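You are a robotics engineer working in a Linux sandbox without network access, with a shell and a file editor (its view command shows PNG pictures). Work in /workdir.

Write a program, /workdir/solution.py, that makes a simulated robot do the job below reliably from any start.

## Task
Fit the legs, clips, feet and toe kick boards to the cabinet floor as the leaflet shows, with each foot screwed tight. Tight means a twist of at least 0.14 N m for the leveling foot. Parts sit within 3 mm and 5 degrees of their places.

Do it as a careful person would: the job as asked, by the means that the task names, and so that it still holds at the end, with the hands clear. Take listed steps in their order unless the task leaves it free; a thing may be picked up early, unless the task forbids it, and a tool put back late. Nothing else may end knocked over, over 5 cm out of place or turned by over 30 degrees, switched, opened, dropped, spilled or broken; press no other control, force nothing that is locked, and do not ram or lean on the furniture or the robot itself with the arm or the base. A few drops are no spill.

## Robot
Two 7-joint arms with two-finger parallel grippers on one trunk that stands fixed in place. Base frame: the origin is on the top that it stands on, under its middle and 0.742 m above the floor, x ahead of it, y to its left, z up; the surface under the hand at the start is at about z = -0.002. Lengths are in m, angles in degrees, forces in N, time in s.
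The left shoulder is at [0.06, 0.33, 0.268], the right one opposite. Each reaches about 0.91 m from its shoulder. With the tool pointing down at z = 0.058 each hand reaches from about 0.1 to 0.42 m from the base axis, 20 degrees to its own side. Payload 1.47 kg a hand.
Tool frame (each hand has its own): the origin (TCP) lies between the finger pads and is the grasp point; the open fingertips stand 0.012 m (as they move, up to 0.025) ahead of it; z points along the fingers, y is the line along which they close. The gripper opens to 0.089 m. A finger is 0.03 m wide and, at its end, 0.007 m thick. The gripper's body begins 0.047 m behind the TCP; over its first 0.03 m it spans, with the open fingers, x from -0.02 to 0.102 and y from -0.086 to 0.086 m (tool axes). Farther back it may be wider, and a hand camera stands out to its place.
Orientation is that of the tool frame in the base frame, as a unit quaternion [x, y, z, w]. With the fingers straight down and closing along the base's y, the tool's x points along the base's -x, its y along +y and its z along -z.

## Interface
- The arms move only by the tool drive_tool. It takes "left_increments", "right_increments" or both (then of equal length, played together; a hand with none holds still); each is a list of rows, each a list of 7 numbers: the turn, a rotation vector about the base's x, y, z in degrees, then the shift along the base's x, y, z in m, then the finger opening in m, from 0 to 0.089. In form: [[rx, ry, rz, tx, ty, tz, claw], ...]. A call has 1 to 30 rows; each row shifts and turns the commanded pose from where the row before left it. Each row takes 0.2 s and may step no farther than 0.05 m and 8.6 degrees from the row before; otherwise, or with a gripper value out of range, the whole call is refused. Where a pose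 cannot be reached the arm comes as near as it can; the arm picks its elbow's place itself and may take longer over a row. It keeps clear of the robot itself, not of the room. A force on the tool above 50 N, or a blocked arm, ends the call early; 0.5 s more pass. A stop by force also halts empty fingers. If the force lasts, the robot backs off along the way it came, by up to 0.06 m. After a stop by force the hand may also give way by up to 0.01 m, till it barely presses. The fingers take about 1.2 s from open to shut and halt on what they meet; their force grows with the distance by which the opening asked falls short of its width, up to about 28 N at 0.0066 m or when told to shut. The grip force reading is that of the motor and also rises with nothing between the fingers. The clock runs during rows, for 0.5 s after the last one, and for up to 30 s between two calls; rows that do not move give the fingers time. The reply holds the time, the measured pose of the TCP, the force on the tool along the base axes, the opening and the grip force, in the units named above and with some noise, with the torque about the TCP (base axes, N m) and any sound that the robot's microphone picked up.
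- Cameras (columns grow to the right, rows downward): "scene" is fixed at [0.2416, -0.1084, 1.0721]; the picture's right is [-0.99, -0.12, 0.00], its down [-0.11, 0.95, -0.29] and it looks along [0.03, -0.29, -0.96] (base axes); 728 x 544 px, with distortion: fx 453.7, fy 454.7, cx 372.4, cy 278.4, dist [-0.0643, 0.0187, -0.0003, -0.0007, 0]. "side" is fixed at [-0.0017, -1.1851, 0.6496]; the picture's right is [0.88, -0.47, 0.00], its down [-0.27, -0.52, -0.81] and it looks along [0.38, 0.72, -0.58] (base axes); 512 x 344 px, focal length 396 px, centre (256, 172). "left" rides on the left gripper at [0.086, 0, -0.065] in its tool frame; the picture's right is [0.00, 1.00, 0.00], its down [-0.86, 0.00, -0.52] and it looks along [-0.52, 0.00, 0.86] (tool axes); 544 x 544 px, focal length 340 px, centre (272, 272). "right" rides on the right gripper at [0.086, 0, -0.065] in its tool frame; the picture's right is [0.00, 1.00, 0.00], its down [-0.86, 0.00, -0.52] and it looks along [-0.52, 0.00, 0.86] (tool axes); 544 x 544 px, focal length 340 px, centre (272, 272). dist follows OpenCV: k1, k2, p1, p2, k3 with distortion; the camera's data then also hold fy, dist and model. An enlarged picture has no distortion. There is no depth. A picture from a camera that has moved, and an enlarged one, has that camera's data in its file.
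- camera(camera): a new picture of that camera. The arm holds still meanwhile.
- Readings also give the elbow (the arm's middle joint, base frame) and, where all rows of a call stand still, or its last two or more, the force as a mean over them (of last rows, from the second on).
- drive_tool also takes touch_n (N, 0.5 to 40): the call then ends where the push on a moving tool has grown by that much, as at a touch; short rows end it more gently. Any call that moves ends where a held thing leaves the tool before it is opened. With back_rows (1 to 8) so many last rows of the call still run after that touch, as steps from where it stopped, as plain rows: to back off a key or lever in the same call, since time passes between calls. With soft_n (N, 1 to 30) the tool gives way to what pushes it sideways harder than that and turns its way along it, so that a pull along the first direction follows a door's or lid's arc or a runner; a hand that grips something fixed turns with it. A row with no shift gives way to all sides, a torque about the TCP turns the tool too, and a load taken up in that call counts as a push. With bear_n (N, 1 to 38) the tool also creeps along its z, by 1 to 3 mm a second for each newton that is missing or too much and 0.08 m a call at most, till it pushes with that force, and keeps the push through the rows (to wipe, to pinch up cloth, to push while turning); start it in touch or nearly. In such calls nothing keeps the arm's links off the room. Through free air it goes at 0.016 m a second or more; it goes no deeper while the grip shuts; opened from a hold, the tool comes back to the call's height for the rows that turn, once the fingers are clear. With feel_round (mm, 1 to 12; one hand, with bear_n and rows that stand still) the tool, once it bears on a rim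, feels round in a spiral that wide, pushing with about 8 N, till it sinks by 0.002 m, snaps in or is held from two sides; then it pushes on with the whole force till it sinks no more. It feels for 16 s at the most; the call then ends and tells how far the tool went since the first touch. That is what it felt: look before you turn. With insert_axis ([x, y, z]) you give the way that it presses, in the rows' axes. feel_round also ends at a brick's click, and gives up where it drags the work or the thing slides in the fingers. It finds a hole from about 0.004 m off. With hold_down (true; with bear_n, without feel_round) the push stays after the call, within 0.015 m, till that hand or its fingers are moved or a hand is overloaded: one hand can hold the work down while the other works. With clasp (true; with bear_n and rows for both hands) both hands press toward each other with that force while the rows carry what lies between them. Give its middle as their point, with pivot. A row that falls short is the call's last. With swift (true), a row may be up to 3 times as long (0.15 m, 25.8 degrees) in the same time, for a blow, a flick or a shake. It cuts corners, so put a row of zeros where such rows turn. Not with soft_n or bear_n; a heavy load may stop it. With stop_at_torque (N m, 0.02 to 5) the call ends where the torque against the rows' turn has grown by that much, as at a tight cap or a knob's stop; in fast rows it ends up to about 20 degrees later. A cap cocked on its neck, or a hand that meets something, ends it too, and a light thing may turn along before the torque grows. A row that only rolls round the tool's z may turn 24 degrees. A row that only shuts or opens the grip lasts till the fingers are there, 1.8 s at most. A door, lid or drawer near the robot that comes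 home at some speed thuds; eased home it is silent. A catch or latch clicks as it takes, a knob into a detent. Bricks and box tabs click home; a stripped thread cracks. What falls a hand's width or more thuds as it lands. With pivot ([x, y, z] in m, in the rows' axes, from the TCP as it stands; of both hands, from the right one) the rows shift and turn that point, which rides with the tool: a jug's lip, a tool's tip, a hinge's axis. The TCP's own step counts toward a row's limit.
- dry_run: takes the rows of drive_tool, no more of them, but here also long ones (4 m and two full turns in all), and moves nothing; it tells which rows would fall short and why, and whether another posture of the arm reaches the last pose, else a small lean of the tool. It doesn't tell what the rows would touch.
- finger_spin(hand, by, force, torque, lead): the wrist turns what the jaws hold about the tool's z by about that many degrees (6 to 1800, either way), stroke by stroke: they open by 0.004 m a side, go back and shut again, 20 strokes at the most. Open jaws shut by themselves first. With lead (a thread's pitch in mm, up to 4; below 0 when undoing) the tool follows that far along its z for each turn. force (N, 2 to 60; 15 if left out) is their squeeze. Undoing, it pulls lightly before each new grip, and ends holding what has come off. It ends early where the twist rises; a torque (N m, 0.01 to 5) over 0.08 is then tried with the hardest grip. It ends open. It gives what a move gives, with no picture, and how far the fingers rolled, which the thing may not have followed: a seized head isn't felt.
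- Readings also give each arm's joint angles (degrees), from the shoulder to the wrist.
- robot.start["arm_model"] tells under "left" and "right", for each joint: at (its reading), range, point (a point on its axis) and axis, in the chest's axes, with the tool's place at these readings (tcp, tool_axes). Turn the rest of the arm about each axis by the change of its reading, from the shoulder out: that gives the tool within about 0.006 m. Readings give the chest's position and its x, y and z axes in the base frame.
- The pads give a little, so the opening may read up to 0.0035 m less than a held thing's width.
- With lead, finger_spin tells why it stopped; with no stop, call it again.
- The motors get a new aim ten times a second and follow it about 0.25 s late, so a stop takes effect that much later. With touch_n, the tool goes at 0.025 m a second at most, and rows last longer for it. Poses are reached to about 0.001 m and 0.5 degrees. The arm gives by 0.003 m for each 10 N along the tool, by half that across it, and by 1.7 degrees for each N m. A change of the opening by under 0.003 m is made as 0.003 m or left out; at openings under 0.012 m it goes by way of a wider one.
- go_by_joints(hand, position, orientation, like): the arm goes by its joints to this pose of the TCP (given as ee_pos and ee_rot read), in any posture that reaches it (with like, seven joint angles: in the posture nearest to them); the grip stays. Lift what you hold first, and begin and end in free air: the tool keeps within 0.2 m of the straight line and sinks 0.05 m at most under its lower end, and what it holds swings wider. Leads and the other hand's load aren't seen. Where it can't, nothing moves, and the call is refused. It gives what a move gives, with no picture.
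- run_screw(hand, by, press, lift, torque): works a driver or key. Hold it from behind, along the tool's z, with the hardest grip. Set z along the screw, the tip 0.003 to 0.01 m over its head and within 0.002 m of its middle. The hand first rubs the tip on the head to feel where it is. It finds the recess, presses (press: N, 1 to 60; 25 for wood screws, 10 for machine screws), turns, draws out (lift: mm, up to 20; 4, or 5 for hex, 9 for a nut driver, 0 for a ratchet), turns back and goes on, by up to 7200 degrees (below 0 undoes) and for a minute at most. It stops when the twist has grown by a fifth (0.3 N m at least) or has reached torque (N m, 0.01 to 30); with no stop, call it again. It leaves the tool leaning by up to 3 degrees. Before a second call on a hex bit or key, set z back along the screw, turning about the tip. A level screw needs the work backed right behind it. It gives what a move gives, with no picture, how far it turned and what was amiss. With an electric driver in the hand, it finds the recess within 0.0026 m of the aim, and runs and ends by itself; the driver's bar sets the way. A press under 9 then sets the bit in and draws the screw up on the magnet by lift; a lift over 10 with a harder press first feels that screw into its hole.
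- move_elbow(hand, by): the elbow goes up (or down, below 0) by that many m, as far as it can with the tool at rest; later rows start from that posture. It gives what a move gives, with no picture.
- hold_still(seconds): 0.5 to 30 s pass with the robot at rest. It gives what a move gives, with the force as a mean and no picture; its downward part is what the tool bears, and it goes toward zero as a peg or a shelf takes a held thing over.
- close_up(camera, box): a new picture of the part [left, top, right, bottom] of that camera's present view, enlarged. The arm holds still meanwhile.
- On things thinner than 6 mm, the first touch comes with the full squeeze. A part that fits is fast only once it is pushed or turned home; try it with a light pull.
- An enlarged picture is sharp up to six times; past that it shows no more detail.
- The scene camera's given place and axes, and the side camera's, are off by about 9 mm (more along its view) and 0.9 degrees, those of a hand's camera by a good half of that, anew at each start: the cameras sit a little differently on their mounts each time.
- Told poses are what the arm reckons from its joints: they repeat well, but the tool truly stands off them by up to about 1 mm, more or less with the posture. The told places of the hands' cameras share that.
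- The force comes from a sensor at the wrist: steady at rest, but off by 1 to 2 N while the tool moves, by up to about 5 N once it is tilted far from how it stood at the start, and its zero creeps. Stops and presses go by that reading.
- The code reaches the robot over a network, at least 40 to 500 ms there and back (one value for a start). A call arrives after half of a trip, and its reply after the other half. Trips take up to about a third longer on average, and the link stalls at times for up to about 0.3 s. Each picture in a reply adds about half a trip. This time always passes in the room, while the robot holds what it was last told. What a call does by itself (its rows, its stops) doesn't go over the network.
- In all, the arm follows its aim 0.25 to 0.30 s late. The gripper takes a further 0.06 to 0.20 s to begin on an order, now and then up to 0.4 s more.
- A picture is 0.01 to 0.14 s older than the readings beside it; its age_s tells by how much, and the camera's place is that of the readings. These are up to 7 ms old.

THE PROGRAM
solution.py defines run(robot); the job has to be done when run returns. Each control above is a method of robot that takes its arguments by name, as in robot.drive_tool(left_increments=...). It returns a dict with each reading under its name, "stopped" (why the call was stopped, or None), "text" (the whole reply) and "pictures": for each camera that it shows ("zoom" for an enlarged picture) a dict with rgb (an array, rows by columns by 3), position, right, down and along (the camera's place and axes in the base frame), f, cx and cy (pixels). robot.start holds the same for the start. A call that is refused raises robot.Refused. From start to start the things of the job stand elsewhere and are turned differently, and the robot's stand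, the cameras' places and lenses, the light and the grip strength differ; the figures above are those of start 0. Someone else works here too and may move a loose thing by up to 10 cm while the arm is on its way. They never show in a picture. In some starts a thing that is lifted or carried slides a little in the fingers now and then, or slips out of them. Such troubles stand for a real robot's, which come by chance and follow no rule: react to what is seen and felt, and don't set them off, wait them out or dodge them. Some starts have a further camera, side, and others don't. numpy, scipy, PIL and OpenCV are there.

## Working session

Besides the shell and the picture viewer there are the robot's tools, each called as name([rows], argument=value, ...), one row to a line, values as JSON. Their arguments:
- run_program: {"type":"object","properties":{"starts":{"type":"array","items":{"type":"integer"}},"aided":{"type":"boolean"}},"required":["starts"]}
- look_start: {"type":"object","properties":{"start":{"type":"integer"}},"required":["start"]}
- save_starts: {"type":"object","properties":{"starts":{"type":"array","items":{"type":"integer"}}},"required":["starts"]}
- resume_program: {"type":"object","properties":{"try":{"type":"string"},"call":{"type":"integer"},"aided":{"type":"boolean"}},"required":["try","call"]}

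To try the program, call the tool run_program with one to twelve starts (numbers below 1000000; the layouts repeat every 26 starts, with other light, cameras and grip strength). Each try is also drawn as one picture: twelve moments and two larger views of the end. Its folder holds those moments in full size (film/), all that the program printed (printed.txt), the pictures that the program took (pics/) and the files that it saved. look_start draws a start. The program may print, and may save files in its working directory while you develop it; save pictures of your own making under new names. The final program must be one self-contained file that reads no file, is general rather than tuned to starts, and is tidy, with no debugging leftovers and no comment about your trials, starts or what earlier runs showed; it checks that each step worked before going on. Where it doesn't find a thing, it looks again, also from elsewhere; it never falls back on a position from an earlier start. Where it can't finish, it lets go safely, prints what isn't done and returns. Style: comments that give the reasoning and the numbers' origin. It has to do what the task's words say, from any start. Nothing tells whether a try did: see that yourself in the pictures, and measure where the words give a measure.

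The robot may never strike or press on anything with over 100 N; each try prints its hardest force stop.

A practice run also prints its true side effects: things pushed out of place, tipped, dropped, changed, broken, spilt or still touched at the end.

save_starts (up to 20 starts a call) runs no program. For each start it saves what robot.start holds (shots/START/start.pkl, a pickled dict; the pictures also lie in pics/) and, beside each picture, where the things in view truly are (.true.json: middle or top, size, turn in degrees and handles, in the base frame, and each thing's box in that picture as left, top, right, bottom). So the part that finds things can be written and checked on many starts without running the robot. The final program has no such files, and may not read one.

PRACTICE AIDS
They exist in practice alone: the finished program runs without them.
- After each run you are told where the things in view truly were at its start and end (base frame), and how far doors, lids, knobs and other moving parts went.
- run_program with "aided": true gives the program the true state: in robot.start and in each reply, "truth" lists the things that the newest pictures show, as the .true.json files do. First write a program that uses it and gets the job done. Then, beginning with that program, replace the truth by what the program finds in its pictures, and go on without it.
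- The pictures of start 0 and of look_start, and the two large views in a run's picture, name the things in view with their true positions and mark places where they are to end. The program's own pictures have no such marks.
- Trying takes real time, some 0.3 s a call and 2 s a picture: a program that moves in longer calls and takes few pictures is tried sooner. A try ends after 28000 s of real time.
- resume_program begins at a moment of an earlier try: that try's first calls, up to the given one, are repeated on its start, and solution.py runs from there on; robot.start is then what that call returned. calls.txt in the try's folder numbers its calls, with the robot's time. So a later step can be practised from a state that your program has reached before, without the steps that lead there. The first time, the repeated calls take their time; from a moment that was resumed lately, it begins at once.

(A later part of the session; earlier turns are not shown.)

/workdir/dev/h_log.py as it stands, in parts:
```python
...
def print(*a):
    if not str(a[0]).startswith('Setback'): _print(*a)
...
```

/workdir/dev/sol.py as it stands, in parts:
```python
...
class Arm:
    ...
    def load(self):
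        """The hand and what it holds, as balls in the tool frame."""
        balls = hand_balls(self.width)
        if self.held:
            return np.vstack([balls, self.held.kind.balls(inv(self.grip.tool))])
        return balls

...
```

```bash
cd /workdir && cat src/80_fitting.py src/90_job.py
```

```text
# ---------------------------------------------------------------- handling and fitting

GIVE = 0.45  # The arm and the pads yield by this many mm for each newton along the tool.
# How far past the mouth a light push has to bring a part; one that sits on the rim stays at 0.
CAUGHT = {LEG: 4.0, CLIP: 1.8, FOOT: 2.5, BOARD: 1.8}
THREAD, PITCH = 12.0, 3.0  # A foot goes down its thread by this much in all, and in one turn.
TIGHT = 0.22  # N m: half as much again as the task asks, and less than turns the whole work.


class Fitter:
    """Takes parts, sets them down and fits them."""

    def __init__(self, scene, mover, watcher, planner):
        self.scene, self.mover, self.watcher, self.planner = scene, mover, watcher, planner

    def come_above(self, arm, thing, pose, grip):
        approach = self.planner.approach(arm, thing, pose, grip)
        if not approach:
            raise Setback(f'the hand has no room at the {thing.kind.name}')
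        self.mover.travel(arm, approach.high)
        return approach

    def lower(self, arm, *tools):
        """Moves through air that ought to be free, slowly enough to stop at a touch."""
        if self.mover.drive(arm, *tools, pace=5, touch_n=5):
            raise Setback('the hand met something on its way down')
        if apart(arm.tool, tools[-1]) > 3.5:
            raise Setback('the arm fell short of its aim')

    def close_on(self, arm, thing, grip):
        self.mover.fingers(arm, 0)
        if not -4.5 < arm.width - grip.width < 2:  # The pads give by up to 3.5 mm.
            raise Setback(f'the fingers shut to {arm.width:.0f} mm on a {thing.kind.name}')

    def check_place(self, thing, views):
        """Updates a thing's pose. One that was missed before, and then found in place by a look
        from all round, just shows badly from here."""
        planned = thing.pose
        seen = self.scene.confirm(thing, views)
        hidden = thing.kind is not FLOOR and not self.scene.sightings(thing, views)
        if not (seen or hidden or thing.missed) or apart(thing.pose, planned) > 8:
            thing.missed = not seen
            raise Setback(f'a {thing.kind.name} is not where it was')

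    def take_hold(self, arm, thing, grip):
        """Looks at a thing from high above and from close by, and grips it where it is now."""
        thing.tries.append((arm, id(grip)))
        if abs(arm.opening - grip.opening()) > 3:
            self.mover.fingers(arm, grip.opening())
        approach = self.come_above(arm, thing, thing.pose, grip)
        spin = inv(thing.pose) @ approach.pose
        views = []
        for close in False, True:
            views.append(self.watcher.picture(arm))
            if thing.seat is not None:
                self.check_place(self.scene.floor, views)
            self.check_place(thing, views)
            tool = thing.pose @ spin @ grip.tool
            tips = apply(tool, hand_balls(arm.opening)[:, :3])[:, 2].min()
            over = shift(z=apply(thing.pose, thing.kind.skin)[:, 2].max() - tips + 14) @ tool
            self.lower(arm, over, *[tool] * close)
        self.close_on(arm, thing, grip)
        arm.grip = grip
        return approach._replace(pose=thing.pose @ spin)

    def pick(self, arm, thing, grip):
        approach = self.take_hold(arm, thing, grip)
        arm.held, arm.origin = thing, approach.pose
        self.mover.rise(arm, approach.rise, pace=18)

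    def let_go(self, arm):
        """Takes the load off the arm, so that it doesn't spring forward, and opens the fingers."""
        if arm.force[2] > 4:
            self.mover.rise(arm, GIVE * (arm.force[2] - 2), pace=4)
        arm.held = None
        self.mover.fingers(arm, min(arm.width + GAPE, WIDEST))

    def check_hold(self, arm, view):
        """Measures how the held thing lies between the pads; returns how far it has slid."""
        kind, before = arm.held.kind, arm.held.pose
        pads = arm.tool @ shift(z=fingertip(arm.width) - 10)

        def fitted(start, play, reaches, doubt):
            pose = fit(kind, start, [view], (), play, reaches, frame=pads)
            return edge_match(kind, pose, [view], ()) / doubt, pose

        # The more a fit may move, the better it matches by chance, so the more it is doubted.
        free = (3, 0.3, 3, 0.01, 5, 0.01), (8, 6, 4, 2, 1, 1)
        options = [fitted(before, (0.2, 0.2, 0.05, 0.01, 0.01, 0.01), (2, 1, 1), 1),
                   fitted(before, *free, 1.05)]
        options += [fitted(shift(z=-slid) @ pads @ turn('y', swung) @ inv(pads) @ before, *free, 1.2)
                    for slid in (0, 12, 24, 36) for swung in both(0, 15, 30)]
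        score, pose = max(options, key=first)
        if score < CONVINCING:
            raise Setback(f'it is not clear how the {kind.name} lies in the fingers')
        arm.held.pose, arm.grip = pose, arm.grip._replace(tool=inv(pose) @ arm.tool)
        return norm(apply(pose, kind.skin) - apply(before, kind.skin), axis=1).max()

    def carry_above(self, arm, pose):
        """Brings the held thing high over a pose. Returns the approach and the view from there."""
        for _ in range(3):
            approach = self.come_above(arm, arm.held, pose, arm.grip)
            view = self.watcher.picture(arm)
            if self.check_hold(arm, view) < 4:
                return approach, view
        raise Setback(f'a {arm.held.kind.name} keeps sliding in the fingers')

    def set_down(self, arm, goal):
        """Lowers the held thing onto the table, till it is felt to bear."""
        thing = arm.held
        approach = self.come_above(arm, thing, goal, arm.grip)
        tool = approach.pose @ arm.grip.tool
        if not self.mover.drive(arm, shift(z=8) @ tool, pace=5, touch_n=4):
            self.mover.drive(arm, shift(z=-4) @ tool, pace=1.5, touch_n=2.5)
        thing.pose = approach.pose
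        self.let_go(arm)
        self.mover.drive(arm, shift(z=approach.rise) @ tool)

    def aim(self, arm, seat):
        """Brings the held part close over a seat. Returns the approach and the part's pose there.
        Part and cabinet floor are measured in one picture, so the errors of camera and arm cancel."""
        floor = self.scene.floor
        approach, view = self.carry_above(arm, self.planner.over(seat))
        spun = seat @ inv(self.planner.over(seat)) @ approach.pose
        self.check_place(floor, [view])
        self.lower(arm, floor.pose @ spun @ shift(z=ENTRY[arm.held.kind] + 28) @ arm.grip.tool)
        view = self.watcher.picture(arm)
        if self.check_hold(arm, view) > 8:
            raise Setback(f'a {arm.held.kind.name} slid in the fingers')
        self.check_place(floor, [view])
        return approach, floor.pose @ spun

    def hook_on(self, arm, mouth):
        """A clip has no chamfer and only 0.6 mm of play a side, less than the arm can aim. So it is
        tilted, and its low corner is hooked over the leg's; the leg is loose and leans along.
        Returns the pose of the leg's top, with its height as felt."""
        def tool(corner, out, up, tilt):
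            return (mouth @ turn('z', corner) @ shift(out, 0, up) @ turn('y', tilt)
                    @ turn('z', -corner) @ arm.grip.tool)

        corner = max((45, 135, 225, 315),
                     key=lambda corner: self.mover.room_to(arm, tool(corner, 3.5, 12, 8)))
        self.lower(arm, tool(corner, 3.5, 9, 8))
        if not self.mover.drive(arm, tool(corner, 3.5, -6, 8), pace=1, touch_n=2):
            raise Setback('no leg was felt under a clip')
        # Tilted by 8 degrees, it touches with its middle 0.4 mm and its corner 3.5 mm below the top.
        mouth = shift(z=arm.tool[2, 3] - tool(corner, 3.5, -0.4, 8)[2, 3]) @ mouth
        self.mover.drive(arm, tool(corner, 3.5, 0.8, 8), tool(corner, -2.5, 0.8, 8),
                         tool(corner, -2.5, -1.8, 0), pace=1.5, swing=2)
        return mouth

    def set_in(self, arm, place):
        """Starts the held part into its place, and feels that it has caught."""
        kind, mover = arm.held.kind, self.mover
        mouth = place @ shift(z=ENTRY[kind])
        if kind is CLIP:
            mouth = self.hook_on(arm, mouth)
        else:
            # A board's lower edge passes the eyes with 2 mm to spare, so it comes from outside.
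            way = [shift(0, -4, 26), shift(0, -4, 8)] * (kind is BOARD) + [shift(z=5)]
            self.lower(arm, *[mouth @ step @ arm.grip.tool for step in way])
        rim = mouth @ arm.grip.tool
        mover.drive(arm, shift(z=-12) @ rim, pace=1, touch_n=8)
        if rim[2, 3] - arm.tool[2, 3] < CAUGHT[kind]:
            mover.drive(arm, arm.tool, bear_n=12, feel_round=4, insert_axis=[0, 0, -1])
        if rim[2, 3] - arm.tool[2, 3] < CAUGHT[kind]:
            raise Setback(f'a {kind.name} did not go in')

    def push_home(self, arm, thing, place):
        """Pushes a gripped part down till it stops. The motors' lag adds 10 N to the first push and
        3 N to the slower second one, so both stay under the robot's stop at 50 N."""
        for force, pace in (26, 3), (38, 1):
            seated = place @ arm.grip.tool
            self.mover.drive(arm, shift(z=-3 - GIVE * force) @ seated, pace=pace, touch_n=force)
            thing.home = arm.tool[2, 3] - seated[2, 3] < 2.5
            if thing.home:
                break

    def screw_home(self, arm, foot):
        """Turns a gripped foot down its thread, stroke by stroke, and tightens it."""
        mover, gripped, zero = self.mover, arm.tool, arm.torque[2]
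        stroke = self.planner.stroke(arm, foot, arm.joints)
        if stroke < 20:
            raise Setback('the hand has no room to turn a foot')

        def rolled():
            return (heading(gripped) - heading(arm.tool) + 5) % 360 - 5

        height, turned = min(self.scene.height(foot), THREAD), 0
        # A quick stroke would overrun the seat and swing the whole work round, so the last 2 mm
        # are turned slowly. Running free, the thread takes 0.04 N m.
        quick = (height - 2) / PITCH * 360
        for _ in range(int((quick + 900) / stroke) + 3):
            fast = np.clip(quick - turned, 0, stroke)
            seated = (mover.roll(arm, -fast, swing=20, bear_n=3, stop_at_torque=0.1)
                      or mover.roll(arm, fast - stroke, swing=4, bear_n=6, stop_at_torque=0.08))
            # From there the twist grows by 0.01 N m a degree. It reads true only at rest.
            for _ in np.arange(rolled(), min(rolled() + 24, stroke + 3), 1.5) if seated else ():
                mover.roll(arm, -1.5, swing=0.75, bear_n=8)
                foot.home = arm.torque[2] - zero > TIGHT
                if foot.home:
                    return
            turned += rolled()
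            self.let_go(arm)
            mover.roll(arm, rolled(), swing=23)
            mover.drive(arm, shift(z=-min(turned / 360 * PITCH, height)) @ gripped)
            self.close_on(arm, foot, arm.grip)
        raise Setback('a foot turns without getting tight')

    def leave(self, arm, thing, approach):
        """Lets go of a part in its seat, and sees from above that it stays there."""
        self.let_go(arm)
        self.mover.rise(arm, arm.frames(approach.high)[0, 6, 2, 3] - arm.tool[2, 3])
        views = [self.watcher.picture(arm)]
        self.check_place(self.scene.floor, views)
        if not self.scene.confirm(thing, views):
            raise Setback(f'a {thing.kind.name} is not seen in its place')

    def fit_part(self, plan):
        """Takes a part to its seat. A foot is left standing on its thread, to be gripped afresh."""
        thing, arm = plan.thing, plan.arm
        self.pick(arm, thing, plan.grip)
        approach, place = self.aim(arm, plan.goal)
        self.set_in(arm, place)
        thing.seat, thing.pose, thing.tries, arm.held = plan.goal, place, [], None
        if thing.kind is not FOOT:
            self.push_home(arm, thing, place)
        self.leave(arm, thing, approach)

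    def finish(self, plan):
        """Grips a part that is started into its seat, and brings it home."""
        thing, arm = plan.thing, plan.arm
        approach = self.take_hold(arm, thing, plan.grip)
        if thing.kind is FOOT:
            self.screw_home(arm, thing)
        else:
            self.push_home(arm, thing, shift(z=-self.scene.height(thing)) @ approach.pose)
        self.leave(arm, thing, approach)

    def move_aside(self, plan):
        self.pick(plan.arm, plan.thing, plan.grip)
        self.carry_above(plan.arm, plan.goal)
        self.set_down(plan.arm, plan.goal)

    def slide(self, plan):
        """Slides a thing along the table, gripped or else under the shut fingertips."""
        thing, arm, mover = plan.thing, plan.arm, self.mover
        slide = plan.goal @ inv(thing.pose)
        approach = self.take_hold(arm, thing, plan.grip)
        gripped = arm.tool
        if plan.grip.width:
            mover.drive(arm, slide @ gripped, pace=4, touch_n=15)  # The floor slides at about 4 N.
            self.let_go(arm)
        else:
            mover.rise(arm, -14, pace=1, touch_n=2)
            mover.drive(arm, slide @ arm.tool, pace=4, bear_n=5)
        self.scene.move(thing, shift(*step_to(gripped, arm.tool)[:2]) @ thing.pose)
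        mover.rise(arm, approach.rise)
# ---------------------------------------------------------------- the job

PATIENCE = 7  # After so many setbacks with no further part fitted, the job is given up.


class Job:
    """The order of the work, and what to do when a step goes wrong."""

    def __init__(self, robot):
        self.scene = Scene()
        self.mover = Mover(robot, self.scene)
        self.watcher = Watcher(self.scene, self.mover)
        self.planner = Planner(self.scene, self.mover)
        self.fitter = Fitter(self.scene, self.mover, self.watcher, self.planner)
        self.surveyed = False

    def advance(self, kind):
        """Does the next step for one kind of part; False if none is left."""
        scene, planner, fitter = self.scene, self.planner, self.fitter
        started = [thing for thing in scene.all(kind)
                   if thing.seat is not None and not thing.home and len(thing.tries) < 3]
        if not started and not scene.free_seats(kind):
            return False
        loose = scene.loose(kind)
        for things, make_plan, carry_out in ((started, planner.regrip, fitter.finish),
                                             (loose, planner.direct, fitter.fit_part),
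                                             (loose, planner.detour, fitter.move_aside),
                                             (loose, planner.towing, fitter.slide)):
            for plan in filter(None, map(make_plan, things)):
                carry_out(plan)
                return True
        raise Setback(f'no {kind.name} can be found and reached')

    def work(self):
        if not self.surveyed:
            self.watcher.survey()
            self.surveyed = True
            plan = self.planner.roomier_floor()
            if plan:
                self.fitter.slide(plan)
        small = [thing for kind in (LEG, CLIP, FOOT) for thing in self.scene.loose(kind)]
        for plan in filter(None, map(self.planner.detour, filter(self.planner.hemmed_in, small))):
            self.fitter.move_aside(plan)
        while any(map(self.advance, SEATS)):
            pass
        self.watcher.look_again(self.scene.floor.middle())
        if any(map(self.advance, SEATS)):
            raise Setback('the last look showed that more was to be done')

    def free_hands(self):
        """Opens each hand or sets down what it carries, and lifts it clear of the work."""
        for arm in self.mover.arms:
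            if not arm.held and not arm.opening:
                self.fitter.let_go(arm)
            self.mover.lift_clear(arm)
            if arm.held:
                self.fitter.set_down(arm, self.planner.resting_place(arm))

    def missing(self):
        return {kind.name: kind.count - sum(thing.home for thing in self.scene.all(kind))
                for kind in SEATS}

    def persevere(self):
        """Works, and after each setback looks again where it came, till nothing more helps."""
        trouble, setbacks = None, []
        while len(setbacks) < 5 * PATIENCE and setbacks.count(self.missing()) < PATIENCE:
            try:
                self.free_hands()
                if self.surveyed:
                    self.watcher.look_again(trouble)
                self.work()
                return
            except Setback as setback:
                print(f'Setback: {setback}.')
                trouble = np.r_[self.mover.busy.tool[:2, 3], self.scene.table]
                setbacks.append(self.missing())

    def retire(self):
        """Leaves both hands empty and clear of the work, as far as each step allows."""
        with contextlib.suppress(Setback):
            self.free_hands()
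        for arm in self.mover.arms:
            with contextlib.suppress(Setback):
                if arm.held:  # No way to a free place: it is lowered onto whatever is below.
                    self.mover.rise(arm, self.scene.table - arm.tool[2, 3], pace=3, touch_n=4)
                    self.fitter.let_go(arm)
                    self.mover.lift_clear(arm)
                self.mover.park(arm)


def run(robot):
    job = Job(robot)
    job.persevere()
    job.retire()
    undone = [f'{name} ({count} of them)' for name, count in job.missing().items() if count]
    print(f'Not fitted: {", ".join(undone)}.' if undone else 'All parts are fitted.')
```

```bash
cd /workdir && for f in build.py ed.py h_log.py h_rest.py h_x.py t_plan.py t_stuck.py t_mc.py vt.py ls.sh lg.sh par.sh show.py; do echo "#### $f"; cat dev/$f; done; ls; nproc; free -m
```

```text
#### build.py
import glob,sys
src='\n\n'.join(open(f).read() for f in sorted(glob.glob('/workdir/src/*.py')))
open('/workdir/dev/sol.py','w').write(src)
if len(sys.argv)>1:
    for h in sys.argv[1:]:
        if h!='final': src+='\n\n'+open(f'/workdir/dev/{h}.py').read()
    open('/workdir/solution.py','w').write(src)
print(src.count('\n'),'lines')
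#### ed.py
def sub(f,a,b):
    f='/workdir/src/'+f.replace('.py','')+'.py' if '/' not in f else f
    s=open(f).read(); assert s.count(a)==1,(f,a[:60],s.count(a)); open(f,'w').write(s.replace(a,b))
def between(f,a,b,new):
    "replace from the start of a up to (not including) b; b None = end"
    f='/workdir/src/'+f.replace('.py','')+'.py' if '/' not in f else f
    s=open(f).read(); assert s.count(a)==1,(f,a[:60],s.count(a)); i=s.index(a); j=len(s) if b is None else s.index(b,i+1)
    open(f,'w').write(s[:i]+new+s[j:])
#### h_log.py
# ---- dev logging hook
import pickle,time,traceback
_LOG=None; _ST=dict(t=0,n=0,truth={},views=[],F=None)
_print=print
def print(*a):
    if not str(a[0]).startswith('Setback'): _print(*a)
PATIENCE=4
def _log(*a): _print('%4d %6.1f'%(_ST['n'],_ST['t']),*a,file=_LOG,flush=True)
def _f(v,k=1): return ' '.join(('%%.%df'%k)%x for x in np.ravel(v))
def _p(T): return '[%s|%.1f t%.1f]'%(_f(T[:3,3]),heading(T),np.degrees(np.arccos(min(abs(T[2,2]),1))))
class _Robot:
    def __init__(s,r): s.r=r; s.start=r.start; s.Refused=r.Refused
    def __getattr__(s,name):
        def f(**k):
            _ST['n']+=1
            try: rep=getattr(s.r,name)(**k)
            except s.Refused as e: _log('REFUSED',name,e,'from',_f(_ST['J'].mover.busy.joints),'to',_f(np.array(k.get('like',0))*_ST['J'].mover.busy.signs),'w',_ST['J'].mover.busy.width); raise
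            _ST['t']=rep.get('time_s',_ST['t']); h=k.get('hand') or next((x[:-11] for x in k if x.endswith('_increments')),None)
            if rep.get('truth') and rep.get('pictures'): _ST['truth']=rep['truth']
            if h and h+'_ee_pos' in rep:
                T=shift(*1000*np.array(rep[h+'_ee_pos'])); T[:3,:3]=Rotation.from_quat(rep[h+'_ee_rot']).as_matrix()
                rows=k.get(h+'_increments'); o={a:b for a,b in k.items() if a in('touch_n','bear_n','stop_at_torque','feel_round','soft_n')}
                _log('  ',h[0],'go' if rows is None else 'd%d(%s)'%(len(rows),_f(np.sum(rows,0)[2:6]*[1,1e3,1e3,1e3])),' '.join('%s%s'%(a[:2],b) for a,b in o.items()),_p(T),'F',_f(rep[h+'_force']),'T%.2f'%rep[h+'_torque'][2],'w%.1f'%(1000*rep[h+'_gripper_width']),'STOP '+rep['stopped'][:60]+(' .. '+rep['stopped'][60:260] if 'feel_round' in k else '') if rep['stopped'] else '',*[l for l in rep['text'].split('\n') if l.startswith('heard')])
            return rep
        return f
def _wrap(cls,name,show):
    g=getattr(cls,name)
    def f(s,*a,**k):
        before=show(s,None,*a) if show else _log('==',name,*[x.kind.name+_p(x.pose) if isinstance(x,Thing) else x.name if isinstance(x,(Arm,Kind)) else 'g%d'%[i for G in GRIPS.values() for i,q in enumerate(G) if q is x][0] if isinstance(x,Grip) else _p(x) if isinstance(x,np.ndarray) and x.shape==(4,4) else '' for x in a])
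        r=g(s,*a,**k)
        if show: show(s,(before,r),*a)
        return r
    setattr(cls,name,f)
def _true(t):
    c=[(1000*np.array(x['centre']),x) for x in _ST['truth'] if x['name'].split()[-1]==t.kind.name.split()[-1]]
    if not c: return ''
    c,x=min(c,key=lambda c:norm(c[0]-t.middle())); return 'true-est %s tilt %s'%(_f(c-t.middle()),x['tilt'])
def _confirm(s,r,t,views,*a):
    if r is None: return t.pose
    _log('  confirm',t.kind.name,r[1],'m%.2f'%match(t.kind,t.pose,views,s.blocks(t)),'step',_f(step_to(r[0],t.pose)),_true(t))
def _hold(s,r,arm,view):
    if r is None: return arm.grip.tool
    m=shift(*arm.held.kind.middle); T=arm.tool@inv(arm.grip.tool)
    _log('  hold m%.2f slid %.1f'%(edge_match(arm.held.kind,T,[view],()),r[1]),'step',_f(step_to(inv(r[0])@m,inv(arm.grip.tool)@m)[[0,1,2,4]]),_true(Thing(arm.held.kind,T)))
def _pic(s,r,arm,*a):
    if r is None: return
    v=r[1]; S=s.scene
    _ST['views'].append(dict(n=_ST['n'],arm=arm.name,pic={k:x for k,x in _ST['pic'].items() if k!='rgb'},png=cv2.imencode('.png',_ST['pic']['rgb'],[cv2.IMWRITE_PNG_COMPRESSION,1])[1],balls=np.float32(v.balls),tool=arm.tool,error=v.camera.error,table=S.table,truth=_ST['truth'],
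        things=[(t.kind.name,t.pose,t.seat is not None) for t in S.things],held=S.things.index(arm.held) if arm.held else None,hold=arm.grip and inv(arm.grip.tool),grip=arm.grip and tuple(arm.grip),home=[t.home for t in S.things]))
_vi=View.__init__
def _vinit(s,p,*a): _ST['pic']=p; _vi(s,p,*a)
View.__init__=_vinit
def _survey(s,r):
    if r is None: return _log('== survey')
    _log('table %.2f'%s.scene.table,*[_f(step_to(np.eye(4),c.error),2)+';' for c in s.cameras.values()])
    for t in s.scene.things: _log('  ',t.kind.name,_p(t.pose))
_wrap(Scene,'confirm',_confirm); _wrap(Fitter,'check_hold',_hold); _wrap(Watcher,'picture',_pic); _wrap(Watcher,'survey',_survey)
def _plan(s,r,p):
    if r is None: _log('==',_ST['nm'],p.arm.name,p.thing.kind.name+_p(p.thing.pose),'g%d'%[i for i,q in enumerate(GRIPS[p.thing.kind]) if q is p.grip][0],_p(p.goal))
for _n in 'fit_part finish move_aside slide'.split():
    _wrap(Fitter,_n,lambda s,r,p,n=_n:(_ST.update(nm=n),_plan(s,r,p)))
for _n in 'set_in set_down'.split(): _wrap(Fitter,_n,None)
def _refresh(s,r,*a):
    if r is None: return list(s.things)
    _log('  refresh',len(a[0]),'views; gone',*[t.kind.name+_p(t.pose) for t in r[0] if t not in s.things],'new',*[t.kind.name+_p(t.pose)+'S'*(t.seat is not None) for t in s.things if t not in r[0]])
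_wrap(Scene,'refresh',_refresh)
_si=Setback.__init__
def _sinit(s,m): _log('!! SETBACK',m); _si(s,m)
Setback.__init__=_sinit
_ji=Job.__init__
def _jinit(s,r): _ST['J']=s; _ji(s,r)
Job.__init__=_jinit
_run=run
def run(robot):
    global _LOG
    _LOG=open('log.txt','w'); t=time.time(); c=time.process_time()
    try: _run(_Robot(robot))
    except Exception as e: _log(traceback.format_exc()); print('CRASH',repr(e)[:200])
    _log('end real %.0f cpu %.0f'%(time.time()-t,time.process_time()-c)); pickle.dump(_ST['views'],open('views.pkl','wb'))
#### h_rest.py
def _restore(J,run,n):
    "state of a logged run as of its last picture up to call n"
    V=[r for r in pickle.load(open(f'/workdir/runs/{run}/views.pkl','rb')) if r['n']<=n]; S,W=J.scene,J.watcher
    KK={k.name:k for k in (FLOOR,LEG,CLIP,FOOT,BOARD,HOLDER,STAND,LEAFLET)}; A={a.name:a for a in J.mover.arms}; W.cameras={}
    i=next(i for i,r in enumerate(V) if len(r['things'])>1); last=V[-1]; ov=[]
    for r in V[:i]:
        pic=dict(r['pic'],rgb=cv2.imdecode(r['png'],1)); a=A[r['arm']]
        if a not in W.cameras:
            W.cameras[a]=Camera(pic,r['tool']); L=[l for l in open(f'/workdir/runs/{run}/log.txt') if ' table ' in l][0].split('table')[1].replace(';','').split()
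            W.cameras[a].error=moved(np.eye(4),np.float64(L[1:7] if a.name=='right' else L[7:13]))
        ov.append(View(pic,W.cameras[a],r['balls']))
    S.things=[Thing(KK[k],p) for k,p,s in V[i]['things']]; S.table=last['table']; S.mat=W.map_mat(ov)
    S.things=[Thing(KK[a],p) for a,p,s in last['things']]; S.floor=S.things[0]; S.table=last['table']; S.unseen=[box(600,800,0,275,740,860)]; J.surveyed=True
    for t,(a,p,s),h in zip(S.things,last['things'],last['home']):
        t.home=h
        if s: t.seat=min(SEATS[t.kind],key=lambda q:norm((S.floor.pose@q)[:2,3]-p[:2,3]))
    for a in A.values(): a.opening=a.width
def _resumed(robot,run,n):
    robot.start['pictures']=pickle.load(open('/workdir/shots/0/start.pkl','rb'))['pictures']
    J=Job(robot); _restore(J,run,n); return J
#### h_x.py
def _run(robot):
    J=_resumed(robot,'023_start26',112); S,M,W,P,F=J.scene,J.mover,J.watcher,J.planner,J.fitter; a=M.arms[0]
    def tr(name): _log('TRUTH',[(x['centre'],x['yaw'],x['tilt']) for x in _ST['truth'] if name in x['name'] and x['centre'][1]>-.1])
    def raw(a,q):
        T=a.frames(q)[0,6]
        try: M.call('go_by_joints',hand=a.name,position=(T[:3,3]/1000).tolist(),orientation=Rotation.from_matrix(T[:3,:3]).as_quat().tolist(),like=list(q*a.signs))
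        except Refusal: pass
    t=max(S.all(BOARD),key=lambda t:t.pose[1,3]); t.pose=np.array([[-1.0, -0.0, -0.0, 289.93], [0.0, -0.0, -1.0, 155.38], [0.0, -1.0, 0.0, 4.53], [0.0, 0.0, 0.0, 1.0]])@turn("z",180)@shift(z=90)@turn("y",180)
    q0=np.array([65.7,30.7,-18.5,53,4.1,82.9,141.9]); q1=np.array([78.7,44.6,-2.9,70.7,-6,98.8,166.8])
    gs=[Grip(shift(x,8,38)@down(yaw,s*45)@shift(-s*15,0,-fingertip(10)),10,False) for yaw,s in ((90,-1),(-90,1)) for x in (90,-90)]
    GRIPS[BOARD]+=gs; a,g=next(P.takes(t,t.pose,gs)); _log('G',g.tool.round(2).tolist())
    t.missed=True; F.take_hold(a,t,g); W.picture(a); M.rise(a,30,pace=3); M.call('hold_still',seconds=2); W.picture(a); tr('board')
    p=a.tool@inv(g.tool)
    for k in range(1,4): M.drive(a,*[p@turn('x',-30*k+10*j)@g.tool for j in (2,1,0)],pace=5,swing=3); W.picture(a); tr('board')
    M.call('hold_still',seconds=10); W.picture(a); tr('board')
    M.rise(a,-45,pace=2,touch_n=3); F.let_go(a); M.drive(a,a.tool@shift(z=-60)); W.picture(a); tr('board')
#### t_plan.py
import sys; sys.path.insert(0,'/workdir/dev')
from vt import *
class Rb: start=pickle.load(open('/workdir/shots/0/start.pkl','rb'))
def setup(n):
    views,S=ldany(n); M=Mover(Rb,S); w=Watcher(S,M); S.mat=w.map_mat(views); P=Planner(S,M)
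    for a in M.arms: a.joints=a.parked
    return S,M,P
def main(n):
    S,M,P=setup(n); t0=time.time(); L=['']
    def go(a,q):
        o=M.other(a)
        if q is not a.parked and o.joints is not o.parked: go(o,o.parked)
        for i in range(6):
            r=M.route(a,q,not i)
            if r: break
        if not r or i: print(a.joints.round(),q.round(),M.room(a,[a.joints,q],a.load(),S.blocks(a.held)),a.held)
        L[0]+='NOWAY' if not r else '~'*i+('+%d'%(len(r)-1) if len(r)>2 else ''); a.joints=q
    def do(p,goal):
        a=p.arm; a.width=p.grip.width+GAPE; go(a,P.approach(a,p.thing,p.thing.pose,p.grip).high)
        if goal is not None:
            a.held,a.grip,a.width=p.thing,p.grip,p.grip.width; go(a,P.approach(a,p.thing,goal,p.grip).high); a.held=None; a.width+=GAPE
    p=P.roomier_floor()
    if p: L[0]+=' slide%s'%step_to(S.floor.pose,p.goal)[:2].round(); S.move(S.floor,p.goal)
    for p in filter(None,map(P.detour,filter(P.hemmed_in,S.loose(LEG)+S.loose(CLIP)+S.loose(FOOT)))):
        L[0]+=' early %s %s%d(%d,%d)'%(p.thing.kind.name,p.arm.name[0],[i for i,g in enumerate(GRIPS[p.thing.kind]) if g is p.grip][0],*p.goal[:2,3]); do(p,p.goal); p.thing.pose=p.goal
    for kind in SEATS:
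        L[0]+=' |'+kind.name
        for _ in range(10):
            if not S.free_seats(kind): break
            T=S.loose(kind); p=next(filter(None,map(P.direct,T)),None)
            gi=lambda p:[i for i,g in enumerate(GRIPS[kind]) if g is p.grip][0]
            if p:
                L[0]+=' %s%d'%(p.arm.name[0],gi(p)); do(p,P.over(p.goal)); t=p.thing
                t.seat=p.goal; t.pose=S.floor.pose@p.goal
                if kind is FOOT:
                    t.pose=t.pose@shift(z=12); p=P.regrip(t)
                    L[0]+='(%s%d)'%(p.arm.name[0],P.stroke(p.arm,t,P.approach(p.arm,t,t.pose,p.grip).low)) if p else '(NOSCREW)'
                    if p: do(p,None)
                    t.pose=t.pose@shift(z=-12)
                continue
            p=next(filter(None,map(P.detour,T)),None)
            if not p: L[0]+=' STUCK%s'%[t.middle().round().tolist() for t in T]; break
            L[0]+=' via%s%d(%d,%d,%d)'%(p.arm.name[0],gi(p),*p.goal[:2,3],round(np.degrees(np.arccos(p.goal[2,2])))); do(p,p.goal); p.thing.pose=p.goal
    print(n,'%.0fs'%(time.time()-t0),L[0],flush=True)
if __name__=='__main__':
    for n in sys.argv[1:]: main(n)
#### t_stuck.py
import sys; sys.path.insert(0,'/workdir/dev')
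from t_plan import *
def restore(run,n=None):
    S,M,P=setup(run); V=pickle.load(open(f'/workdir/runs/{run}/views.pkl','rb')); r=V[-1] if n is None else next(v for v in V if v['n']>=n)
    S.things=[Thing(KK[a],p) for a,p,s in r['things']]; S.floor=S.things[0]
    for t,(a,p,s),h in zip(S.things,r['things'],r['home']):
        t.home=h
        if s: t.seat=min(SEATS[t.kind],key=lambda q:norm((S.floor.pose@q)[:2,3]-p[:2,3]))
    return S,M,P
def why(S,M,P,t):
    k=t.kind; R=[]
    for i,g in enumerate(GRIPS[k]):
        for sp in np.arange(0,360,360/k.spins):
            T=t.pose@turn('z',sp)@g.tool; b=g.balls(); c=apply(T[None],b[:,:3])
            if abs(T[2,1])>.14 or T[2,2]>-.5: continue
            a1=clearance(c,b[:,3],COLUMNS)[0]-SELF_ROOM; a2=clearance(c,b[:,3],S.obstacles(t))[0]-HAND_ROOM
            o=min((o for o in S.things if o is not t),key=lambda o:clearance(c,b[:,3],o.blocks())[0])
            rr=[max(M.room(a,p,b,S.obstacles(t))) if len(p:=a.postures(T)) else -99 for a in M.arms] if min(a1,a2)>-15 else [-99,-99]
            R.append((max(rr),i,sp,a1,a2,rr,o.kind.name))
    for r in sorted(R,reverse=True)[:6]: g=GRIPS[k][r[1]]; print('g%d spin %d col %.1f blocks %.1f'%r[1:5],r[6],np.round(r[5],1),'fits',g.fits,'w',g.width,g.tool[:3,3],g.tool[:3,2])
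    print([(a.name,[i for i,q in enumerate(GRIPS[k]) if q is g]) for a,g in P.takes(t,t.pose,GRIPS[k])])
    print([s[:2,3].tolist() for s in itertools.islice(P.spots(t),14)]); print(P.direct(t) is not None,P.detour(t) is not None)
if __name__=='__main__':
    S,M,P=restore(sys.argv[1],int(sys.argv[4]) if len(sys.argv)>4 else None); x,y=map(int,sys.argv[2:4])
    why(S,M,P,min(S.things[1:],key=lambda t:norm(t.middle()[:2]-[x,y])))
#### t_mc.py
import sys; sys.path.insert(0,'/workdir/dev')
from t_plan import *
import os
def cases(n,kinds,N):
    S,M,P=setup(n); rng=np.random.default_rng(sum(map(ord,n)))
    p=P.roomier_floor()
    if p: S.move(S.floor,p.goal)
    for k in LEG,CLIP,FOOT:
        T=S.loose(k); src=[t.middle() for t in T]
        for t in T[:2]: t.seat=S.free_seats(k)[rng.integers(len(S.free_seats(k)))]; t.pose=S.floor.pose@t.seat
        t=T[2]; i=0
        while i<N and k.name in kinds:
            a=src[rng.integers(4)]; b=(S.floor.pose@SOCKETS[rng.integers(4)])[:3,3]; c=a+(b-a)*max(rng.uniform(-.4,1),0)+rng.normal(0,45,3)
            R=[r for r in k.layings]; r=R[1] if k is LEG else R[0] if k is CLIP and rng.random()<.7 else R[rng.integers(1,len(R))]
            on=S.floor.blocks()[0].distance(np.r_[c[:2],S.table+9])<0
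            t.pose=shift(c[0],c[1],S.table+18*on)@turn('z',rng.uniform(0,360))@r
            if clearance(apply(t.pose,k.skin)[None],np.zeros(len(k.skin)),S.blocks(t))[0]<-.1 or c[0]<-40: continue
            i+=1; yield S,M,P,t,on
        for t in T[2:]: t.seat=S.free_seats(k)[0]; t.pose=S.floor.pose@t.seat
if __name__=='__main__':
    out={}; t0=time.time()
    for S,M,P,t,on in cases(sys.argv[1],os.environ.get('K','leg clip foot'),int(os.environ.get('N',20))):
        ok=any(P.takes(t,t.pose,GRIPS[t.kind])) if not os.environ.get('FULL') else P.direct(t) or P.detour(t) or (hasattr(P,'towing') and P.towing(t))
        o=out.setdefault(t.kind.name,[])
        if not ok: o.append('(%d,%d%s r%d t%d)'%(*t.middle()[:2],'F'*int(on),norm(t.middle()[:2]-[60,-330]),round(np.degrees(np.arccos(t.pose[2,2])))))
    print(sys.argv[1],'%.0fs'%(time.time()-t0),*['%s %d %s'%(k,len(v),''.join(v[:int(os.environ.get('V',0))])) for k,v in out.items()])
#### vt.py
import sys,pickle,time,glob; sys.path.insert(0,'/workdir/dev')
from sol import *
import sol
np.set_printoptions(precision=2,suppress=True,linewidth=170)
KN={'floor':FLOOR,'leg':LEG,'clip':CLIP,'foot':FOOT,'board':BOARD,'holder':HOLDER,'stand':STAND,'leaflet':LEAFLET}
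def tpose(t):
    k=KN.get(t['name'].split()[-1])
    if k is None: return None,None
    T=shift(*1000*np.array(t['centre']))@turn('z',t['yaw']-(90 if k is CLIP else 0))@shift(*-k.middle)
    return k,T
def robot_balls(v):
    B=[]
    for a in (Arm('right',-1),Arm('left',1)):
        c,r=a.shells(a.frames(v['joints'][a.name])); h=hand_balls(v['width'][a.name])
        B+=[np.c_[c[0],r],np.c_[apply(v['tool'][a.name],h[:,:3]),h[:,3]]]
    return np.vstack(B)
def load(n):
    f=glob.glob(f'/workdir/runs/01[01]_start{n}/survey.pkl')[0]; V,t0=pickle.load(open(f,'rb')); cams={}; views=[]; truth={}
    for v in V:
        if v['arm'] not in cams: cams[v['arm']]=Camera(v['pic'],v['tool'][v['arm']])
        w=View(v['pic'],cams[v['arm']],robot_balls(v)); w.rgb=v['pic']['rgb']; w.raw=v; views.append(w)
        for t in v['truth']: truth[t['name'],tuple(np.round(t['centre'],2))]=t
    return views,cams,list(truth.values())
def draw(view,things,blocks=(),sc=2,crop=None,size=None):
    im=cv2.resize(view.rgb[...,::-1].copy(),None,fx=sc,fy=sc,interpolation=cv2.INTER_CUBIC)
    for t in things:
        P,_=view.outline(t.kind,t.pose,[b for o in things if o is not t for b in o.blocks()]+list(blocks))
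        for p in (view.project(P)[0] if len(P) else ()): cv2.circle(im,tuple(int(x*16) for x in (p+.5)*sc-.5),16,(0,0,255),-1,cv2.LINE_AA,4)
    if crop is not None:
        p,d=view.project(np.array(crop)); r=int(size*view.f/d*sc/2)
        im=cv2.getRectSubPix(im,(2*r,2*r),tuple(map(float,p*sc)))
    return im
def sheet(ims,cols,px,name='/workdir/v/a.jpg'):
    ims=[cv2.resize(i,(px,px),interpolation=cv2.INTER_AREA) for i in ims]; ims+=[ims[0]*0]*(-len(ims)%cols)
    cv2.imwrite(name,np.vstack([np.hstack(ims[i:i+cols]) for i in range(0,len(ims),cols)]))
AREA=((-70,-950),(560,560))
KK={k.name:k for k in KN.values()}
def ld(n):
    views,cams,truth=load(n)
    th,err=pickle.load(open(f'/tmp/fit{n}.pkl','rb'))
    for k,c in cams.items(): c.error=err[k]
    [v.mark_robot() for v in views]
    S=Scene(); S.unseen=[]; S.things=[Thing(KK[a],p) for a,p in th]; S.floor=S.things[0]; S.table=S.floor.pose[2,3]
    return views,S,truth
_MC={}
def rv(run,ns=None):
    "views of a logged run: dict n -> View with .rec, .S (scene), .held"
    V=pickle.load(open(glob.glob(f'/workdir/runs/{run}/views.pkl')[0],'rb')); cams={}; out={}
    for i,r in enumerate(V):
        if ns is not None and r['n'] not in ns and i>3 and r['arm'] in cams and len(cams[r['arm']].mats)>2 : continue
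        pic=dict(r['pic'],rgb=cv2.imdecode(r['png'],1))
        if r['arm'] not in cams: cams[r['arm']]=Camera(pic,r['tool'])
        c=cams[r['arm']]; c.error=r['error']
        v=View(pic,c,r['balls']); v.rgb=pic['rgb']; v.rec=r
        S=v.S=Scene(); S.unseen=[]; S.table=r['table']; S.things=[Thing(KK[a],p) for a,p,s in r['things']]; S.floor=S.things[0] if S.things else None
        v.held=None
        if r['held'] is not None: v.held=S.things[r['held']]; v.held.pose=r['tool']@r['hold']
        out[r['n']]=v
    return out
def ldany(n):
    if str(n).isdigit():
        views,S,_=ld(int(n))
    else:
        V=list(rv(n).values()); i=next(i for i,v in enumerate(V) if len(v.S.things)>1); views,S=V[:i],V[i].S
    S.unseen=[box(600,800,0,275,740,860)]
    return views,S
#### ls.sh
#!/bin/bash
# ls.sh RUN : short account of each start
for d in /workdir/runs/$1_start*; do echo "--- $(basename $d) $(tail -n1 $d/log.txt)"; grep -c "== fit_part" $d/log.txt | tr '\n' ' '; grep "SETBACK\|REFUSED\|Error\| fe[0-9]\|refresh.*\[" $d/log.txt | sed 's/d1(0.0 0.0 0.0 0.0)//' | cut -c1-${W:-150} | head -${N:-8}; tail -n1 $d/printed.txt | cut -c1-150; done
#### lg.sh
#!/bin/bash
# lg.sh 029_11 from to
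awk -v a=$2 -v b=$3 '$1>=a && $1<=b' /workdir/runs/${1/_/_start}/log.txt | sed 's/  */ /g; s/STOP stopped in row \([0-9]*\) ([a-z]* hand): /S\1 /; s/the force on the tool change.*//; s/-0\.0 /0 /g; s/\b0\.0 /0 /g' | cut -d' ' -f2,4- | cut -c1-${W:-140}
#### par.sh
#!/bin/bash
# par.sh script args... : two at a time
export OMP_NUM_THREADS=1 OPENBLAS_NUM_THREADS=1; s=$1; shift; printf '%s\n' "$@" | xargs -P2 -n1 python3 /workdir/dev/$s
#### show.py
import sys; sys.path.insert(0,'/workdir/dev')
from vt import *
import os
# show.py run:n1,n2 run:a-b ...  (env O=1 overlay, PX, C)
ims=[]
for a in sys.argv[1:]:
    run,ns=a.split(':'); ns=range(int(ns.split('-')[0]),int(ns.split('-')[1])+1) if '-' in ns else list(map(int,ns.split(',')))
    for n,v in rv(run.replace('_','_start'),ns).items():
        if n in ns:
            v.camera.error=v.rec['error']; im=draw(v,v.S.things if os.environ.get('O') else []); cv2.putText(im,f'{run}:{n}',(10,50),0,1.6,(0,255,255),4); ims.append(im)
if os.path.exists('/workdir/v/a.jpg'): os.remove('/workdir/v/a.jpg')
sheet(ims,min(len(ims),int(os.environ.get('C',3))),int(os.environ.get('PX',450)))
dev
pics
runs
shots
solution.py
src
start0
v
2
               total        used        free      shared  buff/cache   available
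Mem:            3984         349        2893          13         972        3634
Swap:              0           0           0
```

```bash
cd /workdir && for f in runs/*/log.txt; do grep -B3 "slipped out" $f | grep -v "^--" | sed "s|^|$(basename $(dirname $f)) |; s/  */ /g" | cut -c1-150 | awk 'NR%4==3'; done; echo; grep -h "hold m" runs/029_*/log.txt | awk '$6>2' | cut -c1-110 | head -20; python3 - <<'E'
import json,glob
for f in glob.glob('/workdir/shots/0/pics/*scene.true.json')+glob.glob('/workdir/shots/0/*scene.true.json'):
    d=json.load(open(f))
    for t in (d if isinstance(d,list) else d.get('things',d)):
        if 'board' in t['name']: print(t)
E
cat runs/028_*/log.txt | cut -c1-150 | head -40
```

```text
018_start13 86 160.3 r d8(0.0 0.0 0.0 140.0) [308.6 157.6 140.2|47.2 t0.5] F 0.0 -0.2 -0.2 T0.00 w0.0 STOP stopped in row 5 (right hand): the held thi
018_start13 700 1350.5 r d1(0.0 0.0 0.0 7.4) [351.3 153.2 182.3|44.1 t20.9] F 0.4 -0.7 -0.6 T-0.03 w0.0 
018_start7 220 473.1 r d8(0.0 0.0 0.0 140.0) [396.8 -533.0 157.0|11.0 t0.5] F -0.1 0.1 0.3 T0.01 w12.4 STOP stopped in row 8 (right hand): the held th
021_start0 126 225.8 r go [275.4 -373.2 240.3|105.4 t19.5] F 0.1 0.1 0.0 T0.01 w0.0 STOP stopped (right hand): the held thing left the tool; the comm 
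021_start5 157 301.0 r d5(0.0 0.0 0.0 90.0) [415.2 -79.2 144.4|11.0 t0.1] F -0.5 -0.1 0.1 T-0.02 w0.0 STOP stopped in row 5 (right hand): the held thi
022_start0 171 301.1 r go [313.8 -123.2 243.2|49.7 t1.3] F 0.2 0.1 -0.4 T0.00 w0.0 STOP stopped (right hand): the held thing left the tool; the comm h
022_start5 97 185.9 r go [413.5 -431.3 236.1|93.8 t0.2] F 0.3 -0.2 0.3 T-0.02 w0.0 STOP stopped (right hand): the held thing left the tool; the comm h
029_start14 106 199.7 l d8(0.0 0.0 0.0 140.0) [126.9 163.8 208.0|175.8 t19.9] F -0.1 0.2 -0.2 T0.00 w0.0 STOP stopped in row 8 (left hand): the held t
029_start22 209 468.4 r d8(0.0 0.0 0.0 140.0) [256.2 -487.3 120.9|-67.6 t0.5] F -0.2 -0.5 -0.4 T-0.01 w12.5 STOP stopped in row 6 (right hand): the he
029_start22 503 1272.3 r go [474.9 -490.3 186.5|45.3 t1.6] F -0.4 -0.9 -0.6 T-0.02 w0.0 STOP stopped (right hand): the held thing left the tool; the c
029_start22 614 1565.5 r d8(0.0 0.0 0.0 140.0) [367.4 -297.6 190.1|0.2 t0.4] F -0.5 -0.9 -1.2 T-0.03 w0.0 STOP stopped in row 6 (right hand): the held

 336  747.4   hold m0.52 slid 2.9 step 0.8 0.0 -2.3 -1.0 true-est 0.1 -1.3 -1.6 tilt 3
 537 1270.9   hold m0.59 slid 3.1 step 1.4 -0.2 -2.8 0.1 true-est -0.5 -2.6 -3.1 tilt 2
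 623 1492.8   hold m0.60 slid 2.7 step 0.2 -0.6 1.5 0.5 true-est -0.4 0.4 1.2 tilt 0
 192  365.0   hold m0.38 slid 20.3 step 14.5 0.1 14.1 -0.3 true-est 0.0 1.6 18.8 tilt 180
 195  368.6   hold m0.32 slid 3.3 step 2.2 0.2 0.7 1.6 true-est -0.2 2.8 20.5 tilt 180
 197  374.5   hold m0.39 slid 3.0 step -1.5 0.0 -0.2 -2.1 true-est 0.5 1.6 19.8 tilt 179
 248  494.4   hold m0.72 slid 2.4 step 0.1 0.3 0.8 -2.9 true-est -0.3 -0.2 -1.9 tilt 3
 355  753.1   hold m0.53 slid 3.7 step 2.2 -0.1 -1.6 3.5 true-est -0.3 0.3 -1.5 tilt 3
 416  901.8   hold m0.52 slid 2.9 step 1.1 0.1 -2.6 -0.2 true-est -0.2 -0.6 -1.3 tilt 2
 452 1040.4   hold m0.58 slid 2.6 step 1.9 -0.0 -1.2 1.3 true-est -1.4 0.0 -1.5 tilt 1
 516 1200.2   hold m0.65 slid 10.3 step -0.7 -0.2 4.4 2.4 true-est 0.0 0.5 3.8 tilt 0
 132  261.1   hold m0.59 slid 3.4 step 1.2 -0.2 1.3 -2.2 true-est 0.8 0.2 -1.0 tilt 2
 248  572.2   hold m0.79 slid 7.8 step -0.3 0.6 4.1 -6.8 true-est 0.2 0.5 -0.9 tilt 6
 347  821.5   hold m0.81 slid 4.3 step -1.0 0.2 1.5 -4.6 true-est 0.6 1.5 0.2 tilt 4
 473 1137.7   hold m0.57 slid 4.1 step 3.4 0.2 -0.3 2.2 true-est -0.5 1.9 -1.9 tilt 0
 146  273.6   hold m0.53 slid 31.9 step -0.3 0.0 28.0 -10.0 true-est -1.0 -0.9 -0.4 tilt 10
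 383  831.1   hold m0.64 slid 2.3 step 1.3 -0.3 -1.7 0.6 true-est -0.9 0.6 -1.3 tilt 0
 593 1265.8   hold m0.63 slid 3.6 step -2.7 0.2 1.6 -1.8 true-est -0.6 0.2 -1.8 tilt 3
 147  298.0   hold m0.72 slid 2.9 step -1.6 0.0 2.2 -0.4 true-est -0.5 3.2 -1.0 tilt 3
 234  523.8   hold m0.76 slid 4.4 step -0.3 0.7 2.1 -4.1 true-est 0.1 0.6 -1.2 tilt 4
{'name': 'toe kick board', 'centre': [0.328, -0.154, 0.048], 'size': [0.26, 0.027, 0.09], 'yaw': -176.0, 'tilt': 0, 'foot_top_z': [0.003, 0.093], 'box': [267, 378, 391, 395]}
{'name': 'toe kick board', 'centre': [0.339, -0.53, 0.048], 'size': [0.26, 0.027, 0.09], 'yaw': 3.0, 'tilt': 0, 'foot_top_z': [0.003, 0.093], 'box': [290, 213, 401, 238]}
   0    0.0 G [[0.0, 1.0, 0.0, -90.0], [0.71, -0.0, -0.71, 35.94], [-0.71, 0.0, -0.71, 44.73], [0.0, 0.0, 0.0, 1.0]]
   1  232.1    r d1(0.0 0.0 0.0 0.0)  [290.4 -62.5 346.8|-89.9 t20.0] F -0.1 0.4 -0.1 T-0.01 w25.6 
   2  235.3    r go  [379.9 110.3 181.0|-90.0 t44.9] F -0.1 0.5 0.4 T0.05 w25.6 
   4  236.7   confirm board True m0.68 step 0.3 0.5 -0.0 0.0 0.0 -0.0 true-est -0.3 0.1 0.2 tilt 90
   5  243.2    r d24(-0.2 0.3 0.6 -118.6) to5 [380.0 110.0 63.1|-90.4 t44.9] F -0.1 0.0 0.1 T0.05 w25.6 
   6  243.2   confirm board True m0.75 step -0.2 0.0 -0.0 0.0 0.0 -0.0 true-est -0.1 0.1 0.2 tilt 90
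   7  245.9    r d6(0.4 0.1 0.5 -22.6) to5 [379.8 110.5 40.4|-90.0 t45.4] F -0.1 0.5 0.1 T0.05 w25.6 
   8  247.6    r d1(0.0 0.0 0.0 0.0)  [379.9 110.5 40.5|-90.0 t45.4] F 0.1 0.2 0.6 T0.02 w10.0 
  10  251.0    r d10(0.0 0.0 0.0 30.0)  [380.1 111.2 70.6|-89.7 t45.3] F -0.2 0.2 -1.8 T0.06 w10.0 
  12  253.9 TRUTH [([0.29, 0.112, 0.04], -180.0, 90)]
  13  257.7    r d12(-0.0 0.0 -23.9 17.7)  [380.5 86.9 88.4|-89.8 t15.5] F 0.0 0.3 -2.4 T0.01 w10.0 
  14  257.7 TRUTH [([0.29, 0.101, 0.06], -179.0, 62)]
  15  261.6    r d12(-0.2 -0.4 -29.2 3.0)  [379.9 58.0 91.4|-90.1 t15.0] F 0.4 0.2 -1.6 T0.01 w10.8 
  16  261.6 TRUTH [([0.291, 0.075, 0.062], -174.0, 40)]
  17  265.6    r d12(-0.0 0.2 -27.5 -11.8)  [379.6 29.8 79.0|-90.0 t44.8] F 0.3 0.3 -1.8 T0.02 w10.4 
  18  265.6 TRUTH [([0.29, 0.059, 0.064], -178.0, 18)]
  20  277.1 TRUTH [([0.29, 0.058, 0.064], -178.0, 19)]
  21  282.2    r d23(0.0 0.0 0.0 -45.0) to3 [380.4 30.4 47.4|-90.3 t44.8] F 0.9 0.2 0.3 T0.02 w10.0 STOP stopped in row 18 (right hand): the force on 
  22  283.7    r d1(0.0 0.0 0.0 0.0)  [380.4 30.4 47.3|-90.3 t44.8] F 0.4 0.7 0.2 T0.03 w25.6 
  23  285.1    r d3(0.0 0.0 -42.3 42.6)  [379.8 -12.5 90.3|-90.3 t44.8] F 0.3 0.1 0.0 T0.01 w25.6 
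  24  285.1 TRUTH [([0.29, 0.099, 0.012], -180.0, 90)]
  24  285.1 end real 58 cpu 1
```

```bash
cd /workdir && PX=400 C=3 python3 dev/show.py 029_22:612-640; bash dev/lg.sh 029_22 605 622
```

```text
605 l go [26.8 700.8 361.9|95.0 t0.2] F -0.2 0.1 0 T0.00 w28.5 
607 r go [367.3 -297.4 228.9|0.1 t0.3] F -0.5 -0.8 -0.9 T-0.04 w27.7 
609 confirm board True m0.54 step 0.5 0.1 0 0 0 0.1 true-est 0.4 -0.9 -0.8 tilt 0
610 r d21(0.1 0.4 0.1 -100.9) to5 [367.1 -297.2 129.2|0 t0.5] F -0.6 -0.7 -0.9 T-0.03 w27.7 
611 confirm board True m0.58 step -0.1 0 0 0 0 0 true-est 0.5 -0.9 -0.8 tilt 0
612 r d9(0.1 0.4 -0.1 -39.8) to5 [367.5 -297.4 89.0|0 t0.1] F -0.6 -0.8 -0.7 T-0.03 w27.7 
613 r d1(0 0 0 0.0) [367.7 -297.4 89.2|0.2 t0.2] F -1.0 -0.9 -0.8 T-0.04 w12.2 
614 r d8(0 0 0 140.0) [367.4 -297.6 190.1|0.2 t0.4] F -0.5 -0.9 -1.2 T-0.03 w0.0 S6 the held thing left the tool;
614 !! SETBACK a board slipped out of the fingers
615 r d1(0 0 0 0.0) [367.5 -297.6 189.9|0.2 t0.2] F -0.5 -0.8 -1.0 T-0.04 w16.0 
616 r go [367.9 -442.5 297.9|-90.3 t20.1] F -0.5 -0.7 -1.1 T-0.09 w16.0 
619 r go [400.5 -296.3 329.0|0.2 t0.3] F -0.5 -0.8 -0.7 T-0.03 w16.0 
622 r go [366.2 -153.5 297.2|90.3 t20.0] F -0.7 -0.8 -0.8 T0.03 w16.0 
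```

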